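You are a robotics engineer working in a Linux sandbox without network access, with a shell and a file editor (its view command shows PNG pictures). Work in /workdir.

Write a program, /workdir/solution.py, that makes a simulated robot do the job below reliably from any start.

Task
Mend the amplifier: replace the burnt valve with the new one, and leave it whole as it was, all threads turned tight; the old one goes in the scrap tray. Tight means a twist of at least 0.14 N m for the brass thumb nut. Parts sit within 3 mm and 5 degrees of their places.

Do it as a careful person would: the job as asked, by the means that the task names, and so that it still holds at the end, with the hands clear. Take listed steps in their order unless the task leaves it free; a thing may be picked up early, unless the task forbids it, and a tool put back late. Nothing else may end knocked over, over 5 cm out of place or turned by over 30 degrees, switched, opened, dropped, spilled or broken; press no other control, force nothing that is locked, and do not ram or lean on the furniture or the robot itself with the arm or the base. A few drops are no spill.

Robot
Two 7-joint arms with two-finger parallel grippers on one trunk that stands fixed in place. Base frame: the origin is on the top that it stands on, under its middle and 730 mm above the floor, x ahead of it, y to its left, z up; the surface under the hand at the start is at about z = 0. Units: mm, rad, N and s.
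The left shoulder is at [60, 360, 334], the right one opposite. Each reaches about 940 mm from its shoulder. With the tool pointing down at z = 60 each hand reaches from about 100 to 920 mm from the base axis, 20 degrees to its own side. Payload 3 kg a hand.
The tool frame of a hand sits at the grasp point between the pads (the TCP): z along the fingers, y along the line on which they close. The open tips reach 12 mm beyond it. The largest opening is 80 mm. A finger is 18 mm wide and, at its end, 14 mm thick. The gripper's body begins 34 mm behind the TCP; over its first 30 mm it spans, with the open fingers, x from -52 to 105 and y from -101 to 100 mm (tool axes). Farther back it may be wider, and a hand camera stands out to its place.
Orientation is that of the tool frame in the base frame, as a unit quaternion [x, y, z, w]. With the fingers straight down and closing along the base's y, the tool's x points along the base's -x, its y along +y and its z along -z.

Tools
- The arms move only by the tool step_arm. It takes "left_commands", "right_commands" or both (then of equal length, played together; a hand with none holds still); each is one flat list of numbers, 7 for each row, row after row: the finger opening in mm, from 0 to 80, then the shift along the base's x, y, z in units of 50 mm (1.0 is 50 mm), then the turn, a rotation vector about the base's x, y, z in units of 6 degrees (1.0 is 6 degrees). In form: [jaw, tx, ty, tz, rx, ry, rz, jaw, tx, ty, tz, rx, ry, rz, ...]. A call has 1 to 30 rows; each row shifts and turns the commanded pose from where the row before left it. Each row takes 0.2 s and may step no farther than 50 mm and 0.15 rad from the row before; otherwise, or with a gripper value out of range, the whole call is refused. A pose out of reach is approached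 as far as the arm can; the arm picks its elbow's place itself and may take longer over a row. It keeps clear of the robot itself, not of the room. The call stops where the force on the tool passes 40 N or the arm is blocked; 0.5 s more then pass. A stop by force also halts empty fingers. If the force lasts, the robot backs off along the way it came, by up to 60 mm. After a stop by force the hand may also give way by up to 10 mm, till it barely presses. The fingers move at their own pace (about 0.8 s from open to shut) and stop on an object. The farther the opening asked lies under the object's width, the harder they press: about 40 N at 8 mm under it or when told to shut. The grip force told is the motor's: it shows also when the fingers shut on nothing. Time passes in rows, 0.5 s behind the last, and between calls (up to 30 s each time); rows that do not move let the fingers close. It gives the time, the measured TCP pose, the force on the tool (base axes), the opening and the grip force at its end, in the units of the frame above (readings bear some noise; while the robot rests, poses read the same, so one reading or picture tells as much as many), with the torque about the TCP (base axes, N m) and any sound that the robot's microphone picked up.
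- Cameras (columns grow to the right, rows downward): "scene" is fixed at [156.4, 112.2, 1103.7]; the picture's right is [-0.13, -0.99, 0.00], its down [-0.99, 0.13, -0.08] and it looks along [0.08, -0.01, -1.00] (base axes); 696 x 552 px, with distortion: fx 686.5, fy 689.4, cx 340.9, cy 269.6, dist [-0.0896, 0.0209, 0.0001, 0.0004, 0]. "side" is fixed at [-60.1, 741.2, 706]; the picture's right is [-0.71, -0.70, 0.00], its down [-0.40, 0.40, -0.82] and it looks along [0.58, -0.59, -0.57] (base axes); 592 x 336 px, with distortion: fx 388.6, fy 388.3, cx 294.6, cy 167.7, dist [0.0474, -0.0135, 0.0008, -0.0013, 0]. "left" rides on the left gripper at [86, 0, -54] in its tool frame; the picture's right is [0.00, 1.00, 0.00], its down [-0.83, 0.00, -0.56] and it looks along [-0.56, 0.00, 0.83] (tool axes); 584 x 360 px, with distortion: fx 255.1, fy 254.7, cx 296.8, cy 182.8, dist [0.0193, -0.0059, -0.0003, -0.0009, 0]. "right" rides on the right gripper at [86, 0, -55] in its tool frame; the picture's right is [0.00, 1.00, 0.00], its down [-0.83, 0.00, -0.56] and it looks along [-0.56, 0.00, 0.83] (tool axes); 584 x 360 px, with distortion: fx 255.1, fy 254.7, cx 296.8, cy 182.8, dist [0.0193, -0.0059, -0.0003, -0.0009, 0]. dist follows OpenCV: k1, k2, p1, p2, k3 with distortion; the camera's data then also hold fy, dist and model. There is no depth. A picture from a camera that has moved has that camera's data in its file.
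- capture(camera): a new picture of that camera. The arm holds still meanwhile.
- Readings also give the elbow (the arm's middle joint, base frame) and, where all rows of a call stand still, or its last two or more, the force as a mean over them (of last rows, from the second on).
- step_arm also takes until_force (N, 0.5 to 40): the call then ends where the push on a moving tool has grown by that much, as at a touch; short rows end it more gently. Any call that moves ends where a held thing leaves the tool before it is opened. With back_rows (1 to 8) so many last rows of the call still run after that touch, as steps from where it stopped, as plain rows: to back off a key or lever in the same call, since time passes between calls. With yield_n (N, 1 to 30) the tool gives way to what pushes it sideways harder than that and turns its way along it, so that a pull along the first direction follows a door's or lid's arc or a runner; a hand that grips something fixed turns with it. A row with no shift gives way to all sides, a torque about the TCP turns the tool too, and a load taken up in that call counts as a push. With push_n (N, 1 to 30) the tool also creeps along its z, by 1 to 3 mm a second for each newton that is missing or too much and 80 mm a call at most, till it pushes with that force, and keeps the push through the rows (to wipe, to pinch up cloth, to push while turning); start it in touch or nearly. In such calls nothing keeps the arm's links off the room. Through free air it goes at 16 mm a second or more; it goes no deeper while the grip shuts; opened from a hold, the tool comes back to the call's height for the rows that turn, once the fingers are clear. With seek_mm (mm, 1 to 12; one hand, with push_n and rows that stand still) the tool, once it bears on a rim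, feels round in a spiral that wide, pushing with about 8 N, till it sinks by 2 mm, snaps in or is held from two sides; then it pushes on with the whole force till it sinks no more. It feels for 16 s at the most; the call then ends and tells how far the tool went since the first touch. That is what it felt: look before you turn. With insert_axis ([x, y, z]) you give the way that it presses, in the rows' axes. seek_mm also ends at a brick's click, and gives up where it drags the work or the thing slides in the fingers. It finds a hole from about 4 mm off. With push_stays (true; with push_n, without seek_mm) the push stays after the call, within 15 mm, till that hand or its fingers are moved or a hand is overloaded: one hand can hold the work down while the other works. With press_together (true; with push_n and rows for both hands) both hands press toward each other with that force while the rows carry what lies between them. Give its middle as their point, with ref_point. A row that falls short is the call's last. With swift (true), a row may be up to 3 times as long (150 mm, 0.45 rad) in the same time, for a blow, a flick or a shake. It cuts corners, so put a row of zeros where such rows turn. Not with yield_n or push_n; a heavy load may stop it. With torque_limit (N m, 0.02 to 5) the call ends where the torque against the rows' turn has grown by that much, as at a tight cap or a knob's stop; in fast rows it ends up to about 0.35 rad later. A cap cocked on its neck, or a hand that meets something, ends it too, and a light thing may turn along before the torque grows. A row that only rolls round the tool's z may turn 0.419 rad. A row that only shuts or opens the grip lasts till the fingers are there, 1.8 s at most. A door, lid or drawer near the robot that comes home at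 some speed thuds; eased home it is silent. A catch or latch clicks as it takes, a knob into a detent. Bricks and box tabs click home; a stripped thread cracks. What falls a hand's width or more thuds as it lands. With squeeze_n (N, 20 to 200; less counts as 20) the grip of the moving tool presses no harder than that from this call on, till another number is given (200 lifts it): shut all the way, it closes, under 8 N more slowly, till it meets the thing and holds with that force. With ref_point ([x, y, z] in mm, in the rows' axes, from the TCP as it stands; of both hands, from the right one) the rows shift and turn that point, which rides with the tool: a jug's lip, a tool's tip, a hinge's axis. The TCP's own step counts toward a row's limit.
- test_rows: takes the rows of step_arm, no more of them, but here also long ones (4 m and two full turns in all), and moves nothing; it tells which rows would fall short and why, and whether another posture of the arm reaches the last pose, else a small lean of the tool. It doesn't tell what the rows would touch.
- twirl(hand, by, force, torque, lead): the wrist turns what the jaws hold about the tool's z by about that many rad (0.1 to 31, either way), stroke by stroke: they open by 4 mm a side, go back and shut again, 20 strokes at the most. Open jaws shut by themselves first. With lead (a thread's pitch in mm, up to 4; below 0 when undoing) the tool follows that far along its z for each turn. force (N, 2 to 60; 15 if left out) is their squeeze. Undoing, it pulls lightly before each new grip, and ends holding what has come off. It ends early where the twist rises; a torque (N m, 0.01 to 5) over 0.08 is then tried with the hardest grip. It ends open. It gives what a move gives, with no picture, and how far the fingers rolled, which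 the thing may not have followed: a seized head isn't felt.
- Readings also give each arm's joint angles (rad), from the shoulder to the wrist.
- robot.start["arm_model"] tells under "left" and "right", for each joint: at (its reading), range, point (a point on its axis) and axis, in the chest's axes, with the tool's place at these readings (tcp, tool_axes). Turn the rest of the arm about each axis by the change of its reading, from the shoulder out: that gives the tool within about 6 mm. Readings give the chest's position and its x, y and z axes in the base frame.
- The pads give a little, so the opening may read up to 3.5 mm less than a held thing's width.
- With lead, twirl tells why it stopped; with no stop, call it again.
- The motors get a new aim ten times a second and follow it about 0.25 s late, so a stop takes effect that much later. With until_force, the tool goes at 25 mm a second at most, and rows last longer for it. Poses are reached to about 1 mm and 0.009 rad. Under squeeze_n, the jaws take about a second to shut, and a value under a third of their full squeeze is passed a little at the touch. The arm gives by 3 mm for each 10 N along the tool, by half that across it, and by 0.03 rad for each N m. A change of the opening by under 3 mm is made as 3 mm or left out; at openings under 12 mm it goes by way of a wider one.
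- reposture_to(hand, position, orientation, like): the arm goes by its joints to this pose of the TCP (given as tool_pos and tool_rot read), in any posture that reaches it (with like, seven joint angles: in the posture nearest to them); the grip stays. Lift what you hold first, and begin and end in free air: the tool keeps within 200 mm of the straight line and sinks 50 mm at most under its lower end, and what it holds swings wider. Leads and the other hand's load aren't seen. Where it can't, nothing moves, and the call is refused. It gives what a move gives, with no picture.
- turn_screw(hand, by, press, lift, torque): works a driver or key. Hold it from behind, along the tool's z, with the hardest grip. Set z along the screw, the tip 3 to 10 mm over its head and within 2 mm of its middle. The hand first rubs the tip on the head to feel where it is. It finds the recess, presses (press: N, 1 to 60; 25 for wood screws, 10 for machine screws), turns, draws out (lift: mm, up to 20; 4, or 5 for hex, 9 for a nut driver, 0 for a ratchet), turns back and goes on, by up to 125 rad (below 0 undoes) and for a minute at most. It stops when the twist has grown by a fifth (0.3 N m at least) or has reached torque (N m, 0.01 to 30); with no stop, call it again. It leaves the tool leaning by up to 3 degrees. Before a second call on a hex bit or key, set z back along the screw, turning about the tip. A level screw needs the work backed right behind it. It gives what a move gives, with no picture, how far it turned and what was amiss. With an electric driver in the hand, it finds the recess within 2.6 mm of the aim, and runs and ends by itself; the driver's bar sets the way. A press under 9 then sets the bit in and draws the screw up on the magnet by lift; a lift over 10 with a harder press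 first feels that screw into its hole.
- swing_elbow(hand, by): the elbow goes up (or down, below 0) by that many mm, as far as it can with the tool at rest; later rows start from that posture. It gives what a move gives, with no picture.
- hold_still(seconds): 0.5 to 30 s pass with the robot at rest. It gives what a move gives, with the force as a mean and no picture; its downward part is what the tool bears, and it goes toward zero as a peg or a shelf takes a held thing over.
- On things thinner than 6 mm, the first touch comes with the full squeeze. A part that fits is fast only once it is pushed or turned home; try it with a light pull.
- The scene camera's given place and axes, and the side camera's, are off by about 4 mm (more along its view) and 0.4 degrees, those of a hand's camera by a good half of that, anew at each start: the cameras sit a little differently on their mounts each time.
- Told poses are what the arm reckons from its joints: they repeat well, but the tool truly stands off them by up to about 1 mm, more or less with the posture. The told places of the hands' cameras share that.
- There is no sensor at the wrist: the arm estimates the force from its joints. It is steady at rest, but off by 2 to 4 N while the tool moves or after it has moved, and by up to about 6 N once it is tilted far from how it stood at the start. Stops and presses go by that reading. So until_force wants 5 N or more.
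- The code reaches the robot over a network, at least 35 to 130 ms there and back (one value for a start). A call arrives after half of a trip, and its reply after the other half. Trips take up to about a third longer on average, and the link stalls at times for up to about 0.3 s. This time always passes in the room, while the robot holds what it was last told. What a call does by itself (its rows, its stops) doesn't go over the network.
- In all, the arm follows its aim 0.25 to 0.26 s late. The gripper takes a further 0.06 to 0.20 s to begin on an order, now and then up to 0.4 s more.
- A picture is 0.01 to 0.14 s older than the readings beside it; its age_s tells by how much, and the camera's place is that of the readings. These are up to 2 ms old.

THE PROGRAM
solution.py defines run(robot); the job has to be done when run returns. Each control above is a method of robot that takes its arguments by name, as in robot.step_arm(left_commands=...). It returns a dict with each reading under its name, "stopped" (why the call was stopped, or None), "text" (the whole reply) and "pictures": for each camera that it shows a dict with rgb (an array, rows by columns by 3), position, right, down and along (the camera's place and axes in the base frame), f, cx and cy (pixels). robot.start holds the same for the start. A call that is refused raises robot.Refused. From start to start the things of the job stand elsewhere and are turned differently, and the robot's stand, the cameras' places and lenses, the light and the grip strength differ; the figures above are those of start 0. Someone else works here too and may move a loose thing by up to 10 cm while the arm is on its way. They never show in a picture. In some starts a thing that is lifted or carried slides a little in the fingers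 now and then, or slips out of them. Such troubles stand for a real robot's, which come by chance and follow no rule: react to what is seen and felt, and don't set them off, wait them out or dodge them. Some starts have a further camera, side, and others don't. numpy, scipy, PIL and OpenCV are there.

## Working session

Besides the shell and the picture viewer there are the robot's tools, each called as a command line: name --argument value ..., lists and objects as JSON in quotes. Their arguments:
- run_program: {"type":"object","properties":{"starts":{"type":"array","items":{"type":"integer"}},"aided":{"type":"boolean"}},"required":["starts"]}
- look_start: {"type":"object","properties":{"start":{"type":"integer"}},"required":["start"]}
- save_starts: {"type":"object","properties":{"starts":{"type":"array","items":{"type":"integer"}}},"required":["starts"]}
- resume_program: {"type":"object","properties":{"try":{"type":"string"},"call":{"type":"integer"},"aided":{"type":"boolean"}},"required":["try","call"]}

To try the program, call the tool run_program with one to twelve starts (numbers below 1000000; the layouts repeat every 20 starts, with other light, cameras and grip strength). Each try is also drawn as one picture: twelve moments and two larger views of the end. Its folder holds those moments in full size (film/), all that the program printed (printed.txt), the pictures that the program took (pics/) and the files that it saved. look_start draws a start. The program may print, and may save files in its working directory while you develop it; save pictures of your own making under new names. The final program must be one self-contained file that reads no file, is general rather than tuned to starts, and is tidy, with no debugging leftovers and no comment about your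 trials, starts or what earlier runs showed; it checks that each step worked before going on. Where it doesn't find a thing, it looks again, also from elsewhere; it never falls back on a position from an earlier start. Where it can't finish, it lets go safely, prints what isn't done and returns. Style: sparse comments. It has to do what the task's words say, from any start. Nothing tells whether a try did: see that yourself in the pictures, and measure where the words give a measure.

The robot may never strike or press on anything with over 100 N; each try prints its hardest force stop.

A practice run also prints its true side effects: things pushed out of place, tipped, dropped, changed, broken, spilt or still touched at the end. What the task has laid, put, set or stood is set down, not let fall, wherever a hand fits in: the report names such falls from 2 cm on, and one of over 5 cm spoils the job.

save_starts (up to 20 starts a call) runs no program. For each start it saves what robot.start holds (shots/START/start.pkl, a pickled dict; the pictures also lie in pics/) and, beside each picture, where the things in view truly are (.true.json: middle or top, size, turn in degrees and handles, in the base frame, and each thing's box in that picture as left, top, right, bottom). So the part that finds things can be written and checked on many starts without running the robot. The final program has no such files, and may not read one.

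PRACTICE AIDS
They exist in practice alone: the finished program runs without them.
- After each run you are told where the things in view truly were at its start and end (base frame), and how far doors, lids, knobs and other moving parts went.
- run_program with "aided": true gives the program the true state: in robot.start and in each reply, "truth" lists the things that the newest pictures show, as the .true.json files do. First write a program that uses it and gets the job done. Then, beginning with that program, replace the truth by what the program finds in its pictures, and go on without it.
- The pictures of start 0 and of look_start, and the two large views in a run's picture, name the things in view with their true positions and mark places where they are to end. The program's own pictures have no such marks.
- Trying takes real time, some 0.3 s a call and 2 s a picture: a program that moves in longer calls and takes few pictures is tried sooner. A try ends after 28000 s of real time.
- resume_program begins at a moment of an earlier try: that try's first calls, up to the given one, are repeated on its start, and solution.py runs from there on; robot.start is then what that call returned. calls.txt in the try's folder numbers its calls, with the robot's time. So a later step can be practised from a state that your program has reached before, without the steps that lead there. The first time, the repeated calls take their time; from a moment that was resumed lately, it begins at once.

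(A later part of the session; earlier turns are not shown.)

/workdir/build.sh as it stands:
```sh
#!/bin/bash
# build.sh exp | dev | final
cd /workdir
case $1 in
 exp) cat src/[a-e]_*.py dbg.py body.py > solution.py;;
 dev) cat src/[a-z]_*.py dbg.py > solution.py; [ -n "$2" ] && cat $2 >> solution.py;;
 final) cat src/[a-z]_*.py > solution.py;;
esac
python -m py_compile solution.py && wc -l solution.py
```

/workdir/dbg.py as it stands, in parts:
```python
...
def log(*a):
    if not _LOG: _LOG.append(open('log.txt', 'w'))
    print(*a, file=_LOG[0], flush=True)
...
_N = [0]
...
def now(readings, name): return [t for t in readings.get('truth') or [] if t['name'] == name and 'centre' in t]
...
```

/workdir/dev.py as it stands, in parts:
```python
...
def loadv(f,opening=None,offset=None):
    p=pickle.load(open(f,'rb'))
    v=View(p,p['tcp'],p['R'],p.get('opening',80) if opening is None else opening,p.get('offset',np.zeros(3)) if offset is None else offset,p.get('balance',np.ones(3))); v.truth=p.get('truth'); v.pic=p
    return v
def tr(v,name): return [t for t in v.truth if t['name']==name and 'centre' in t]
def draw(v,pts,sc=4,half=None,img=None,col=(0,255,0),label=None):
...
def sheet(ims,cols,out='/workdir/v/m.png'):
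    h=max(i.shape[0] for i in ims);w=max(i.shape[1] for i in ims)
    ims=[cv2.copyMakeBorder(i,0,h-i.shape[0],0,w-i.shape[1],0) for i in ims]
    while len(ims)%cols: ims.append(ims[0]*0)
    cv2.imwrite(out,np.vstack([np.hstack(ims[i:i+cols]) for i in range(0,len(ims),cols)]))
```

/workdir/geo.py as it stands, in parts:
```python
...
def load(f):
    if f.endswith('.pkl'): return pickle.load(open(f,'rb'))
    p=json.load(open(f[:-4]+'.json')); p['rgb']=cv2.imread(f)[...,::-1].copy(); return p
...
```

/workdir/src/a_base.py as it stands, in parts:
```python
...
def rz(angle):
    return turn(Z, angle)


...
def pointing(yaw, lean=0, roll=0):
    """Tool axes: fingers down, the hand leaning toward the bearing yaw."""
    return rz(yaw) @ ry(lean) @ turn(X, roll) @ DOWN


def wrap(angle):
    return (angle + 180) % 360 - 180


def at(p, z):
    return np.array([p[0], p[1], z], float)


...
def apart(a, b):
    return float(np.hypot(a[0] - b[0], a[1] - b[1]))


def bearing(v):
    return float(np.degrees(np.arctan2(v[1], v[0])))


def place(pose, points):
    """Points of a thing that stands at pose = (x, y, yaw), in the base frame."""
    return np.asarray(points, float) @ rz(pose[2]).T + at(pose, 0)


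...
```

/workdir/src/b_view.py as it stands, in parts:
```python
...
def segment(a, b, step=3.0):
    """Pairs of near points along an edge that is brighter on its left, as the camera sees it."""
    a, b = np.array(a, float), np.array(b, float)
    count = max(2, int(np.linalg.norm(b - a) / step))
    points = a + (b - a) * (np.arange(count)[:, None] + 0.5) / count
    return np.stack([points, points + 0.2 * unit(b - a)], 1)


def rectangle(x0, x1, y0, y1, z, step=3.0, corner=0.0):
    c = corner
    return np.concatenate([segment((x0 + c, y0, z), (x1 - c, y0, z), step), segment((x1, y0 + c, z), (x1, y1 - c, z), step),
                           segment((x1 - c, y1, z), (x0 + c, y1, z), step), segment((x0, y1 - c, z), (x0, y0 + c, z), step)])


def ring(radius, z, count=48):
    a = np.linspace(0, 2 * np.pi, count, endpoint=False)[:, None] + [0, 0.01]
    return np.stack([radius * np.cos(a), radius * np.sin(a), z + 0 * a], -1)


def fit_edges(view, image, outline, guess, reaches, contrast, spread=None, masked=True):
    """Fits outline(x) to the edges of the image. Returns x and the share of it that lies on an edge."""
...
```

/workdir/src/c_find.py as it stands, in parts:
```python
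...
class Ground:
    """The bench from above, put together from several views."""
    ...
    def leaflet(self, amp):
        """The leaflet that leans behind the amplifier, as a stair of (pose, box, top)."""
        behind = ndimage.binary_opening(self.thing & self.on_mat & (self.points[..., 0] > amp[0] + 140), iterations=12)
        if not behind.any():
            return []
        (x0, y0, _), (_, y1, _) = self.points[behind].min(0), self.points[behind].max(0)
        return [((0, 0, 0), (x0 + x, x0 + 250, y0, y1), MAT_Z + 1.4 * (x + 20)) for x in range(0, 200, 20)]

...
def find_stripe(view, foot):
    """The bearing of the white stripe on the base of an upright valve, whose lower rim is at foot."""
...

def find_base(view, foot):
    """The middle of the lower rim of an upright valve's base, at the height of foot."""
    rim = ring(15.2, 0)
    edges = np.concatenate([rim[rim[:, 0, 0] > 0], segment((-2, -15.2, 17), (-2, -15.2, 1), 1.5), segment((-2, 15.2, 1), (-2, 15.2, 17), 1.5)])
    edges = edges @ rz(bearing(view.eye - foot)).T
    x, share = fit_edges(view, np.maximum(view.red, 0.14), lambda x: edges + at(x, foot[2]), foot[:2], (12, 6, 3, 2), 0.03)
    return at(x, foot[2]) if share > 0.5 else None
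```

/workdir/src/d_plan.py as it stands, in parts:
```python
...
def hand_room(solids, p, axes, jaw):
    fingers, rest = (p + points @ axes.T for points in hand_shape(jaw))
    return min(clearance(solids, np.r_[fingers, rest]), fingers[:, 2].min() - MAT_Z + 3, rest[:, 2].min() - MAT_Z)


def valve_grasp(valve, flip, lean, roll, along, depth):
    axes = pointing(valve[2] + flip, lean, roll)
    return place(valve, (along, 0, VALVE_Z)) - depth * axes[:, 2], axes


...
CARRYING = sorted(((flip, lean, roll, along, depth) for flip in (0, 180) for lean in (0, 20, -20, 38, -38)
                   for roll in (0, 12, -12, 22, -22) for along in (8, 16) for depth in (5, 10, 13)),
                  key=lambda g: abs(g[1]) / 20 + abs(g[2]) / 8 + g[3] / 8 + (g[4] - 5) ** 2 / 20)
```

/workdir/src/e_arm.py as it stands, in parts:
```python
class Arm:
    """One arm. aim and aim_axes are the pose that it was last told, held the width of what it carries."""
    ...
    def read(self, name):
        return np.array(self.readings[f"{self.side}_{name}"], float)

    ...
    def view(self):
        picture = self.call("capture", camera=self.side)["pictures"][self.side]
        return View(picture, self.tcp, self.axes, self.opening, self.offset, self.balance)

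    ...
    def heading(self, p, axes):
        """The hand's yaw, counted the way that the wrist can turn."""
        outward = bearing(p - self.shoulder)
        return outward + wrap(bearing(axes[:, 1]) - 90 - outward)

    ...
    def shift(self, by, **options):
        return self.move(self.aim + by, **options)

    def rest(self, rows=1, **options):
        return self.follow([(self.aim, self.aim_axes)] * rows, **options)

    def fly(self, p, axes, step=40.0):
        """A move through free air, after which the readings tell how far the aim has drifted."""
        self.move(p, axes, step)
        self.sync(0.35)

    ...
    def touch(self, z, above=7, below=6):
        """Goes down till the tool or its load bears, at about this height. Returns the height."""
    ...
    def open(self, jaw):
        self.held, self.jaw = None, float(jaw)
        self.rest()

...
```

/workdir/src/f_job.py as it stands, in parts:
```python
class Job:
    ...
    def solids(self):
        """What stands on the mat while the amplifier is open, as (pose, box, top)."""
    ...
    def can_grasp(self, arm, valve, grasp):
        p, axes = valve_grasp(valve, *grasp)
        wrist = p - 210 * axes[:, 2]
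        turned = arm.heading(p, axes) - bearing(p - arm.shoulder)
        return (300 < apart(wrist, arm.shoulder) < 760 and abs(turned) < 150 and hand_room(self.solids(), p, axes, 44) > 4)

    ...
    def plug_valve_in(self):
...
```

```bash
cd /workdir && grep -n "TROUBLE\|= find_valve\|= block\|find_hole\|free_spot\|= leaflet\|= tray\|fit_chassis" runs/030_start0/log.txt | cut -c1-160 | head -40; ls runs/030_start0/*.pkl | tail -12
```

```text
17:   = tray [ 438. -166.    0.] <- []
18:   = block [426. 374.   0.] <- []
19:   = leaflet [((0, 0, 0), (np.float64(508.0), np.float64(758.0), np.float <- ['[352. 124.   0.]']
26:   = fit_chassis [354.52 124.09  -0.14] <- ['[352. 124.   0.]']
123:   = fit_chassis [353.17 125.32   0.02] <- ['[352. 124.   0.]']
205:   = fit_chassis [352.63 124.13   0.04] <- ['[352. 124.   0.]']
206:   = free_spot [ 244.   -142.      0.04] <- []
223:   = free_spot [400. -60.   0.] <- ['[400.76 -60.83   0.  ]']
227:   = fit_chassis [352.54 124.59  -0.2 ] <- ['[352.63 124.13   0.04]']
245:   = fit_chassis [352.47 124.6   -0.21] <- ['[352.54 124.59  -0.2 ]']
256:   = tray [ 440. -164.    0.] <- []
274:   = find_hole [427.36 374.74  26.  ] <- ['[426. 374.  26.]']
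278:   = find_valve [386.23 393.71 238.5 ] <- ['[397.74 323.19 468.18]', '[ 440. -164.    0.]']
282:   = find_valve [387.77 395.75 238.  ] <- ['[386.23 393.71 238.5 ]', '[ 440. -164.    0.]']
283:!!! TROUBLE ('no hand gets at the new valve',) ['attempt', 'stand_valve_up', 'g', 'plan_carry']
289:   = find_hole [427.45 374.64  26.  ] <- ['[427.36 374.74  26.  ]']
293:   = find_valve [386.71 394.13 237.5 ] <- ['[398.13 323.91 468.48]', '[ 440. -164.    0.]']
297:   = find_valve [387.61 395.27 237.5 ] <- ['[386.71 394.13 237.5 ]', '[ 440. -164.    0.]']
298:!!! TROUBLE ('no hand gets at the new valve',) ['attempt', 'stand_valve_up', 'g', 'plan_carry']
304:   = find_hole [427.16 374.67  26.  ] <- ['[427.45 374.64  26.  ]']
308:   = find_valve [386.09 393.42 238.5 ] <- ['[397.94 323.7  468.47]', '[ 440. -164.    0.]']
312:   = find_valve [387.74 395.92 237.5 ] <- ['[386.09 393.42 238.5 ]', '[ 440. -164.    0.]']
313:!!! TROUBLE ('no hand gets at the new valve',) ['attempt', 'stand_valve_up', 'g', 'plan_carry']
runs/030_start0/p0190_r_look_down.pkl
runs/030_start0/p0199_r_lay_in_tray.pkl
runs/030_start0/p0202_r_lay_in_tray.pkl
runs/030_start0/p0212_l_look_down.pkl
runs/030_start0/p0215_l_look_down.pkl
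runs/030_start0/p0218_l_look_down.pkl
runs/030_start0/p0223_l_look_down.pkl
runs/030_start0/p0226_l_look_down.pkl
runs/030_start0/p0229_l_look_down.pkl
runs/030_start0/p0234_l_look_down.pkl
runs/030_start0/p0237_l_look_down.pkl
runs/030_start0/p0240_l_look_down.pkl
```

```bash
cd /workdir && cat >> dbg.py <<'E'
_PEEK = False
if 'Job' in globals():
    _reaches2 = Arm.reaches
    def _r2(self, *a, **k):
        _N[0] += 1
        return _reaches2(self, *a, **k)
    Arm.reaches = _r2
    _attempt = Job.attempt
    _STEP = [0]
    def _dump(job):
        d = {k: v for k, v in job.__dict__.items() if not isinstance(v, Arm) and k not in ('parked', 'ground', 'robot')}
        arms = {a.side: {k: v for k, v in a.__dict__.items() if k not in ('robot', 'readings')} for a in (job.left, job.right)}
        g = None if job.ground is None else {k: v for k, v in job.ground.__dict__.items() if k != 'views'}
        _pk.dump((d, arms, g, job.arm.side, [a.side for a in job.parked], _N[0]), open('state%02d.pkl' % _STEP[0], 'wb'))
        log('STATE', _STEP[0], 'call', _N[0])
    def _restore(job, path):
        d, arms, g, side, parked, n = _pk.load(open(path, 'rb'))
        job.__dict__.update(d)
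        for s, a in arms.items(): getattr(job, s).__dict__.update(a)
        if g is not None:
            job.ground = Ground.__new__(Ground); job.ground.__dict__.update(g)
        job.arm, job.parked, _N[0] = getattr(job, side), [getattr(job, s) for s in parked], n
    def _at(self, step):
        _dump(self); _STEP[0] += 1
        return _attempt(self, step)
    Job.attempt = _at
    def _resume(path, first, last=99):
        init, steps = Job.__init__, Job.steps
        def i2(self, robot):
            init(self, robot); _restore(self, path); _STEP[0] = first
        Job.__init__ = i2
        Job.steps = lambda self: steps(self)[first:last]
E
cat > res.sh <<'E'
#!/bin/bash
# res.sh run_dir step [last] [extra.py] : build a program that resumes at this step
cd /workdir
echo "_resume('/workdir/runs/$1/state$(printf %02d $2).pkl', $2, ${3:-99})" > /tmp/res.py
[ -n "$4" ] && cat $4 >> /tmp/res.py
./build.sh dev /tmp/res.py
grep "^STATE $2 " runs/$1/log.txt
E
chmod +x res.sh
cat > t.py <<'E'
from dev import *
class R:
    start={f'{s}_{k}':v for s in('left','right') for k,v in (('tool_pos',[400,300,300]),('tool_rot',[0,1,0,0]),('opening',80))}
job=Job(R)
g=Ground([loadv('runs/030_start0/p0005_l_look_down.pkl'),loadv('runs/030_start0/p0010_r_look_down.pkl')])
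job.ground=g; job.amp=np.array([352.47,124.6,-0.21]); job.tray=np.array([440,-164,0.]); job.block=np.array([427.36,374.74,0]); job.leaflet=g.leaflet(job.amp)
job.valve=np.array([387.77,395.75,238.])
for gr in CARRYING[:12]:
    p,axes=valve_grasp(job.valve,*gr); arm=job.left
    print(gr,round(apart(p-210*axes[:,2],arm.shoulder)),round(arm.heading(p,axes)-bearing(p-arm.shoulder)),[round(hand_room([s],p,axes,44),1) for s in job.solids()[:9]])
print(sum(job.can_grasp(job.left,job.valve,gr) for gr in CARRYING))
E
python t.py
```

```text
(0, 0, 0, 8, 5) 325 -127 [np.float64(11.0), np.float64(11.0), np.float64(11.0), np.float64(11.0), np.float64(11.0), np.float64(11.0), np.float64(-8.0), np.float64(11.0), np.float64(11.0)]
(180, 0, 0, 8, 5) 325 53 [np.float64(11.0), np.float64(11.0), np.float64(11.0), np.float64(11.0), np.float64(11.0), np.float64(11.0), np.float64(-8.0), np.float64(11.0), np.float64(11.0)]
(0, 0, 0, 16, 5) 320 -126 [np.float64(11.0), np.float64(11.0), np.float64(11.0), np.float64(11.0), np.float64(11.0), np.float64(11.0), np.float64(-8.0), np.float64(11.0), np.float64(11.0)]
(0, 20, 0, 8, 5) 287 -127 [np.float64(8.3), np.float64(8.3), np.float64(8.3), np.float64(8.3), np.float64(8.3), np.float64(8.3), np.float64(-5.5), np.float64(8.3), np.float64(8.3)]
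(0, -20, 0, 8, 5) 374 -127 [np.float64(8.3), np.float64(8.3), np.float64(8.3), np.float64(8.3), np.float64(8.3), np.float64(8.3), np.float64(-10.7), np.float64(8.3), np.float64(8.3)]
(180, 0, 0, 16, 5) 320 54 [np.float64(11.0), np.float64(11.0), np.float64(11.0), np.float64(11.0), np.float64(11.0), np.float64(11.0), np.float64(-8.0), np.float64(11.0), np.float64(11.0)]
(180, 20, 0, 8, 5) 374 53 [np.float64(8.3), np.float64(8.3), np.float64(8.3), np.float64(8.3), np.float64(8.3), np.float64(8.3), np.float64(-10.7), np.float64(8.3), np.float64(8.3)]
(180, -20, 0, 8, 5) 287 53 [np.float64(8.3), np.float64(8.3), np.float64(8.3), np.float64(8.3), np.float64(5.4), np.float64(8.3), np.float64(-5.5), np.float64(8.3), np.float64(8.3)]
(0, 0, 0, 8, 10) 325 -127 [np.float64(16.0), np.float64(16.0), np.float64(16.0), np.float64(16.0), np.float64(16.0), np.float64(16.0), np.float64(-3.0), np.float64(16.0), np.float64(16.0)]
(180, 0, 0, 8, 10) 325 53 [np.float64(16.0), np.float64(16.0), np.float64(16.0), np.float64(16.0), np.float64(16.0), np.float64(16.0), np.float64(-3.0), np.float64(16.0), np.float64(16.0)]
(0, 0, 12, 8, 5) 290 -127 [np.float64(3.7), np.float64(3.7), np.float64(3.7), np.float64(3.7), np.float64(3.7), np.float64(3.7), np.float64(-2.4), np.float64(3.7), np.float64(3.7)]
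(0, 0, -12, 8, 5) 361 -127 [np.float64(3.7), np.float64(3.7), np.float64(3.7), np.float64(3.7), np.float64(3.7), np.float64(3.7), np.float64(-11.6), np.float64(3.7), np.float64(3.7)]
0
```

```bash
cd /workdir && cat > /tmp/x.py <<'E'
def run(robot):
    job = Job(robot); arm = job.left
    arm.jaw, arm.held = 0.0, 26.4
    yaw = bearing(arm.axes[:, 1]) - 90
    log(yaw)
    for dx, dy, tw, f in ((0,0,0,25),(1.5,0,0,25),(0,1.5,0,25),(-1.5,0,0,25),(0,-1.5,0,25),(2.5,0,0,25),(0,0,4,25),(0,0,0,15)):
        arm.fly((352.3+dx,180.3+dy,150), pointing(yaw+tw)); arm.view()
        t = now(arm.readings,'new valve')[0]; off = np.array(t['centre'])-arm.tcp
        z1 = arm.touch(114, above=30)
        arm.rest(6, push_n=f); h = arm.heard; z2 = arm.tcp
        arm.view(); t = now(arm.readings,'new valve')[0]
        print((dx,dy,tw,f), off, 'touch', z1, 'push', z2, h, t['centre'], t['yaw'], t['tilt'])
        arm.shift(25*Z, step=3); print('   ', arm.heard)
E
./build.sh dev /tmp/x.py
```

```text
1280 solution.py
```

resume_program --try "030_start17" --call 301 --aided true

```text
start 17: the program ran to its end; ended at 490 s after 76 calls; force stops 0; side effects: new valve is still touched; picture: runs/031_start17/film.png
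truly, at the start (base frame, mm): valve cage middle [352.0, 125.0, 117.0], turned -90.0 degrees; new valve middle [410.0, 442.0, 25.0], turned 84.0 degrees; output valve middle [352.0, 125.0, 93.0], turned -90.0 degrees; rectifier valve middle [352.0, 69.0, 90.0], turned -90.0 degrees; valve shield middle [352.0, 181.0, 98.0], turned -90.0 degrees; brass thumb nut middle [352.0, 249.0, 70.0], turned -90.0 degrees; brass thumb nut middle [352.0, 1.0, 70.0], turned -90.0 degrees; scrap tray top [439.0, -165.0, 14.0], turned -90.0 degrees; leaflet middle [604.0, 125.0, 143.0], turned -90.0 degrees; scrap tray middle [439.0, -165.0, 24.0], turned -90.0 degrees; amplifier chassis middle [385.0, 125.0, 66.0], turned -90.0 degrees; blue job board middle [440.0, 125.0, 13.0], turned -90.0 degrees
truly, at the end (base frame, mm): valve cage middle [244.0, -140.0, 67.0], turned -90.0 degrees; new valve middle [351.0, 181.0, 121.0], turned -92.0 degrees; output valve middle [353.0, 125.0, 93.0], turned -90.0 degrees; rectifier valve middle [353.0, 69.0, 90.0], turned -90.0 degrees; valve shield middle [400.0, -62.0, 48.0], turned -90.0 degrees; brass thumb nut middle [382.0, 258.0, 67.0], turned -83.0 degrees; brass thumb nut middle [380.0, -8.0, 67.0], turned 22.0 degrees; burnt valve middle [439.0, -174.0, 28.0], turned -158.0 degrees; scrap tray top [440.0, -165.0, 14.0], turned -90.0 degrees; amplifier chassis middle [386.0, 125.0, 66.0], turned -90.0 degrees; blue job board middle [440.0, 125.0, 13.0], turned -90.0 degrees; leaflet middle [604.0, 125.0, 143.0], turned -90.0 degrees; scrap tray middle [440.0, -165.0, 24.0], turned -90.0 degrees
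(0, 0, 0, 25) [  0.2   0.3 -25.8] touch 124.3 push [352.3 180.  113.5]  snap [353.0, 181.0, 87.0] -90.0 1
     pop
(1.5, 0, 0, 25) [  0.    0.9 -26.3] touch 124.0 push [353.8 180.6 113.6]  snap [354.0, 181.0, 87.0] -90.0 1
     pop
(0, 1.5, 0, 25) [  0.5   1.  -26.3] touch 121.5 push [352.4 180.9 113.4]  snap [353.0, 181.0, 87.0] -91.0 0
     pop
(-1.5, 0, 0, 25) [  0.5   0.2 -26.7] touch 126.9 push [351.3 181.1 126.8]  [352.0, 182.0, 101.0] -91.0 1
    
(0, -1.5, 0, 25) [ -0.3  -0.1 -26.1] touch 127.0 push [352.  177.9 126.9]  [352.0, 178.0, 101.0] -92.0 1
    
(2.5, 0, 0, 25) [ -0.1   0.2 -26. ] touch 121.0 push [354.3 181.2 113.4]  snap [354.0, 181.0, 88.0] -91.0 2
     pop
(0, 0, 4, 25) [ -0.1   0.7 -25.5] touch 126.6 push [353.  179.7 126.5]  [353.0, 180.0, 101.0] -87.0 2
    
(0, 0, 0, 15) [ -0.4   0.7 -25.7] touch 126.5 push [351.6 180.4 126.5]  [351.0, 181.0, 101.0] -92.0 2
```

```bash
cd /workdir && ls v/vv_*.pkl | wc -l; ls v/vv_*.pkl | head -50 | tr '\n' ' '; cat > t.py <<'E'
from dev import *
ims=[]
for f in sorted(glob.glob('runs/030_start17/p*plug_valve_in.pkl'))+sorted(glob.glob('runs/031_start17/p*.pkl'))[:4]:
    v=loadv(f); t=tr(v,'new valve')[0]; foot=np.array(t['centre'])-27*Z
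    rim=ring(15.2,0)[:,0]+foot
    ims.append(draw(v,np.r_[rim,rim+18*Z],sc=3,half=(60,55),label=str(find_base(v,foot))))
sheet(ims,4)
E
python t.py
```

```text
43
v/vv_29_v0a.pkl v/vv_29_v200.pkl v/vv_30_v0a.pkl v/vv_30_v0b.pkl v/vv_30_v0c.pkl v/vv_30_v200.pkl v/vv_31_v0a.pkl v/vv_31_v0b.pkl v/vv_31_v0c.pkl v/vv_31_v200.pkl v/vv_34_v0a.pkl v/vv_34_v0b.pkl v/vv_34_v0c.pkl v/vv_34_v200.pkl v/vv_37_v0a.pkl v/vv_37_v0b.pkl v/vv_37_v0c.pkl v/vv_37_v200.pkl v/vv_38_v0a.pkl v/vv_38_v0b.pkl v/vv_38_v200.pkl v/vv_49_v0a.pkl v/vv_49_v200.pkl v/vv_50_v0a.pkl v/vv_50_v0b.pkl v/vv_50_v0c.pkl v/vv_50_v200.pkl v/vv_51_v0a.pkl v/vv_51_v0b.pkl v/vv_51_v0c.pkl v/vv_51_v200.pkl v/vv_54_v0a.pkl v/vv_54_v0b.pkl v/vv_54_v0c.pkl v/vv_54_v200.pkl v/vv_57_v0a.pkl v/vv_57_v0b.pkl v/vv_57_v0c.pkl v/vv_57_v200.pkl v/vv_58_v0a.pkl v/vv_58_v0b.pkl v/vv_58_v0c.pkl v/vv_58_v200.pkl 
```

View /workdir/v/m.png

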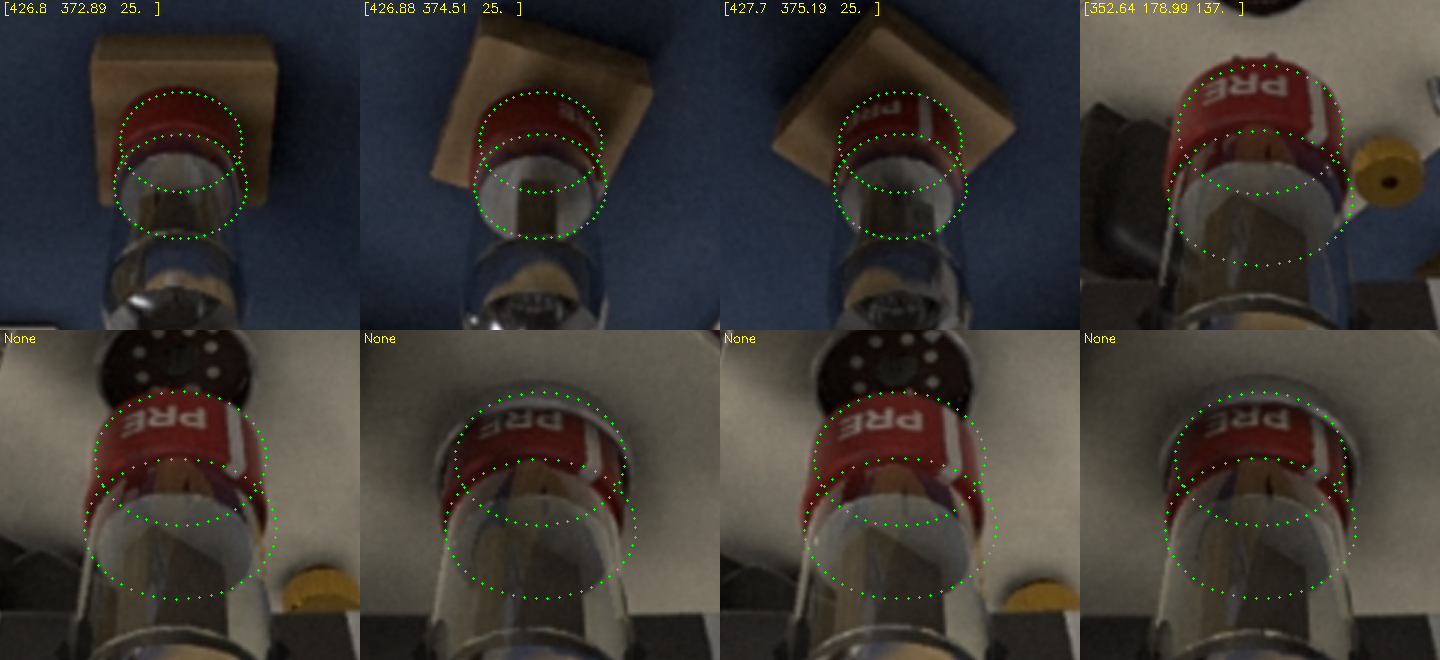

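```bash
cd /workdir && python - <<'E'
import re
s=open('src/c_find.py').read()
a=s.index('def find_base(')
s=s[:a]+'''def find_base(view, foot, spread):
    """The middle of the lower rim of an upright valve's base; spread tells how far off foot may be."""
    rim = ring(15.2, 0)
    edges = np.concatenate([rim[rim[:, 0, 0] > 0], segment((-2, -15.2, 17), (-2, -15.2, 1), 1.5), segment((-2, 15.2, 1), (-2, 15.2, 17), 1.5)])
    edges = edges @ rz(bearing(view.eye - foot)).T
    fits = [fit_edges(view, np.clip(view.red, 0.14, 0.4), lambda x: edges + x, foot - drop * Z, (8, 5, 3, 2), 0.03, spread)
            for drop in np.arange(0, 2 * spread[2], 5)]
    foot, share = max(fits, key=lambda fit: fit[1])
    return foot if share > 0.35 else None
'''
open('src/c_find.py','w').write(s)
E
cat > t.py <<'E'
from dev import *
for f in sorted(glob.glob('v/vv_*v200.pkl'))+['runs/030_start17/p0299_l_plug_valve_in.pkl']:
    v=loadv(f); t=tr(v,'new valve')[0]; foot=np.array(t['centre'])-27*Z
    out=[]
    for dz in (0,6,12):
        g=at(v.tcp,foot[2]+dz)
        b=find_base(v,g,(0.7,0.7,8)); s=None if b is None else find_stripe(v,b)
        out.append((None if b is None else (b-foot).round(1), None if s is None else round(wrap(s-t['yaw']+90),1)))
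    print(f[-14:],(foot-v.tcp).round(1),round(wrap(t['yaw']-90-bearing(v.eye-foot))),out)
print()
for f in sorted(glob.glob('v/vv_*v0?.pkl')):
    v=loadv(f); t=tr(v,'new valve')[0]; foot=np.array(t['centre'])-27*Z
    b=find_base(v,at(foot,26)+[1.5,-1.5,0],(4,4,.3)); s=None if b is None else find_stripe(v,b)
    print(f[-12:-4],None if b is None else (b-foot).round(1),round(wrap(t['yaw']-90-bearing(v.eye-foot))),None if s is None else round(wrap(s-t['yaw']+90),1),end=' | ')
E
python t.py | sed 's/array//g; s/np.float64//g; s/  */ /g'
```

```text
vv_29_v200.pkl [ -40.1 -0.2 -133.9] 144 [(None, None), (None, None), (None, None)]
vv_30_v200.pkl [ -40.4 -0.8 -133.8] -56 [(None, None), (None, None), (None, None)]
vv_31_v200.pkl [ -39.6 0.3 -133.6] -97 [(None, None), (None, None), (None, None)]
vv_34_v200.pkl [ -38.8 0.2 -133.6] -130 [(([ 38.4, -2.3, -165.3]), None), (([ 38.3, -2. , -162.6]), None), (([ 38.5, -2.3, -169. ]), None)]
vv_37_v200.pkl [ -40.7 -0.5 -134. ] 171 [(None, None), (None, None), (None, None)]
vv_38_v200.pkl [ -40. 0.1 -133.5] -85 [(None, None), (None, None), (None, None)]
vv_49_v200.pkl [ -39.7 0.3 -133.4] 88 [(None, None), (None, None), (None, None)]
vv_50_v200.pkl [ -40.5 -0.1 -133.2] -172 [(None, None), (None, None), (None, None)]
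vv_51_v200.pkl [ -39.5 -0.3 -133.5] -43 [(None, None), (None, None), (None, None)]
vv_54_v200.pkl [ -40.1 -0.1 -133.7] -120 [(([ 36.5, -5.4, -150.6]), None), (([ 33.6, -3.8, -94.3]), None), (None, None)]
vv_57_v200.pkl [ -39.8 0.1 -133.9] -131 [(None, None), (None, None), (None, None)]
vv_58_v200.pkl [ -39.6 0. -133.5] 55 [(None, None), (None, None), (None, None)]
g_valve_in.pkl [ 0.1 0.5 -53.2] -40 [(([ 0. , -0.6, -1. ]), (-2.7)), (([ 0. , -0.6, -1. ]), (-2.7)), (([ 0. , -0.6, -1. ]), (-2.7))]

v_29_v0a None -90 None | v_30_v0a None 89 None | v_30_v0b None 88 None | v_30_v0c None 89 None | v_31_v0a None -89 None | v_31_v0b None -89 None | v_31_v0c None -89 None | v_34_v0a None -90 None | v_34_v0b None -90 None | v_34_v0c None -90 None | v_37_v0a None -90 None | v_37_v0b None -90 None | v_37_v0c None -90 None | v_38_v0a None -90 None | v_38_v0b None -91 None | v_49_v0a None -91 None | v_50_v0a None 90 None | v_50_v0b None 90 None | v_50_v0c None 91 None | v_51_v0a None -88 None | v_51_v0b None -88 None | v_51_v0c None -88 None | v_54_v0a None -90 None | v_54_v0b None -90 None | v_54_v0c None -90 None | v_57_v0a None -89 None | v_57_v0b None -89 None | v_57_v0c None -89 None | v_58_v0a None -89 None | v_58_v0b None -89 None | v_58_v0c None -89 None | 
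```

```bash
cd /workdir && cat > t.py <<'E'
from dev import *
ims=[]
for n in ('p0340_l_put_on_cage','p0342_l_put_on_cage'):
    v=loadv(f'runs/030_start17/{n}.pkl')
    pose=np.array([244,-140,0.])
    pts=place(pose,np.r_[rectangle(-28,28,-90,90,104)[:,0],rectangle(-6,6,-30,30,124)[:,0],ring(3,12,12)[:,0]+124*Y])
    ims.append(draw(v,pts,sc=3,half=(80,150)))
    def outline(x): return place(x[:3],rectangle(-x[3],x[3],-x[4],x[4],104,corner=6))
    print(fit_edges(v,-np.abs(v.warm),outline,[244,-140,0,28,90],(6,3,2),0.05))
    def outline(x): return place(x[:3],rectangle(-x[3],x[3],-x[4],x[4],124,step=1.5,corner=1))
    print(fit_edges(v,v.light,outline,[244,-140,0,6,30],(12,6,3,2),0.15))
sheet(ims,2)
E
python t.py
```

```text
Traceback (most recent call last):
  File "/workdir/t.py", line 9, in <module>
    print(fit_edges(v,-np.abs(v.warm),outline,[244,-140,0,28,90],(6,3,2),0.05))
          ~~~~~~~~~^^^^^^^^^^^^^^^^^^^^^^^^^^^^^^^^^^^^^^^^^^^^^^^^^^^^^^^^^^^
  File "/workdir/src/b_view.py", line 92, in fit_edges
    x = least_squares(lambda d: np.r_[misfit(x + d), (x + d - guess) * pull], 0 * x,
        ~~~~~~~~~~~~~^^^^^^^^^^^^^^^^^^^^^^^^^^^^^^^^^^^^^^^^^^^^^^^^^^^^^^^^^^^^^^^
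  File "/workdir/src/b_view.py", line 92, in <lambda>
    x = least_squares(lambda d: np.r_[misfit(x + d), (x + d - guess) * pull], 0 * x,
                                      ~~~~~~^^^^^^^
  File "/workdir/src/b_view.py", line 90, in misfit
    return ((view.project(outline(x)[good, 0]) - found) * normal).sum(1)
                          ~~~~~~~~~~^^^^^^^^^
IndexError: boolean index did not match indexed array along axis 0; size of axis is 138 but size of corresponding boolean axis is 140
```

View /workdir/v/m.png

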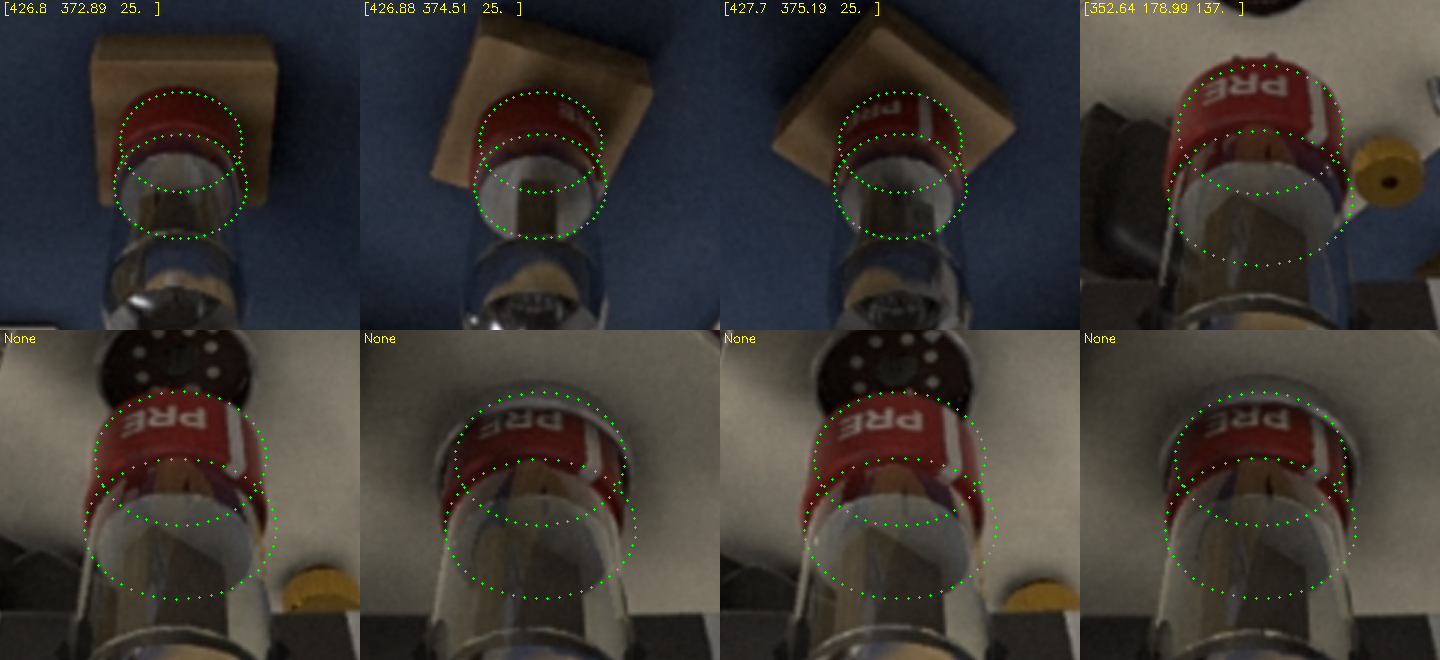

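```bash
cd /workdir && cat > t.py <<'E'
from dev import *
ims=[]
for n in ('p0340_l_put_on_cage','p0342_l_put_on_cage'):
    v=loadv(f'runs/030_start17/{n}.pkl')
    pose=np.array([244,-140,0.])
    pts=place(pose,np.r_[rectangle(-28,28,-90,90,104)[:,0],rectangle(-6,6,-30,30,124)[:,0],ring(3,12,12)[:,0]+124*Y])
    ims.append(draw(v,pts,sc=2.5,half=(80,150)))
    def outline(x): return place(x[:3],rectangle(-28,28,-90,90,104,corner=6)*[x[3]/28,x[4]/90,1])
    print(fit_edges(v,-np.abs(v.warm),outline,[244,-140,0,28,90],(6,3,2),0.05))
    def outline(x): return place(x[:3],rectangle(-6,6,-30,30,124,step=1.5,corner=1)*[x[3]/6,x[4]/30,1])
    print(fit_edges(v,v.light,outline,[244,-140,0,6,30],(12,6,3,2),0.15))
sheet(ims,2)
E
python t.py
```

```text
(array([ 241.02, -118.58,    1.11,   25.91,  104.84]), 0.7714285714285715)
(array([ 242.95, -137.75,    0.11,    4.62,   31.22]), 1.0)
(array([ 243.16, -136.14,   -0.01,   27.07,   87.1 ]), 0.8642857142857143)
(array([ 243.17, -137.53,    0.13,    4.22,   31.56]), 1.0)
```

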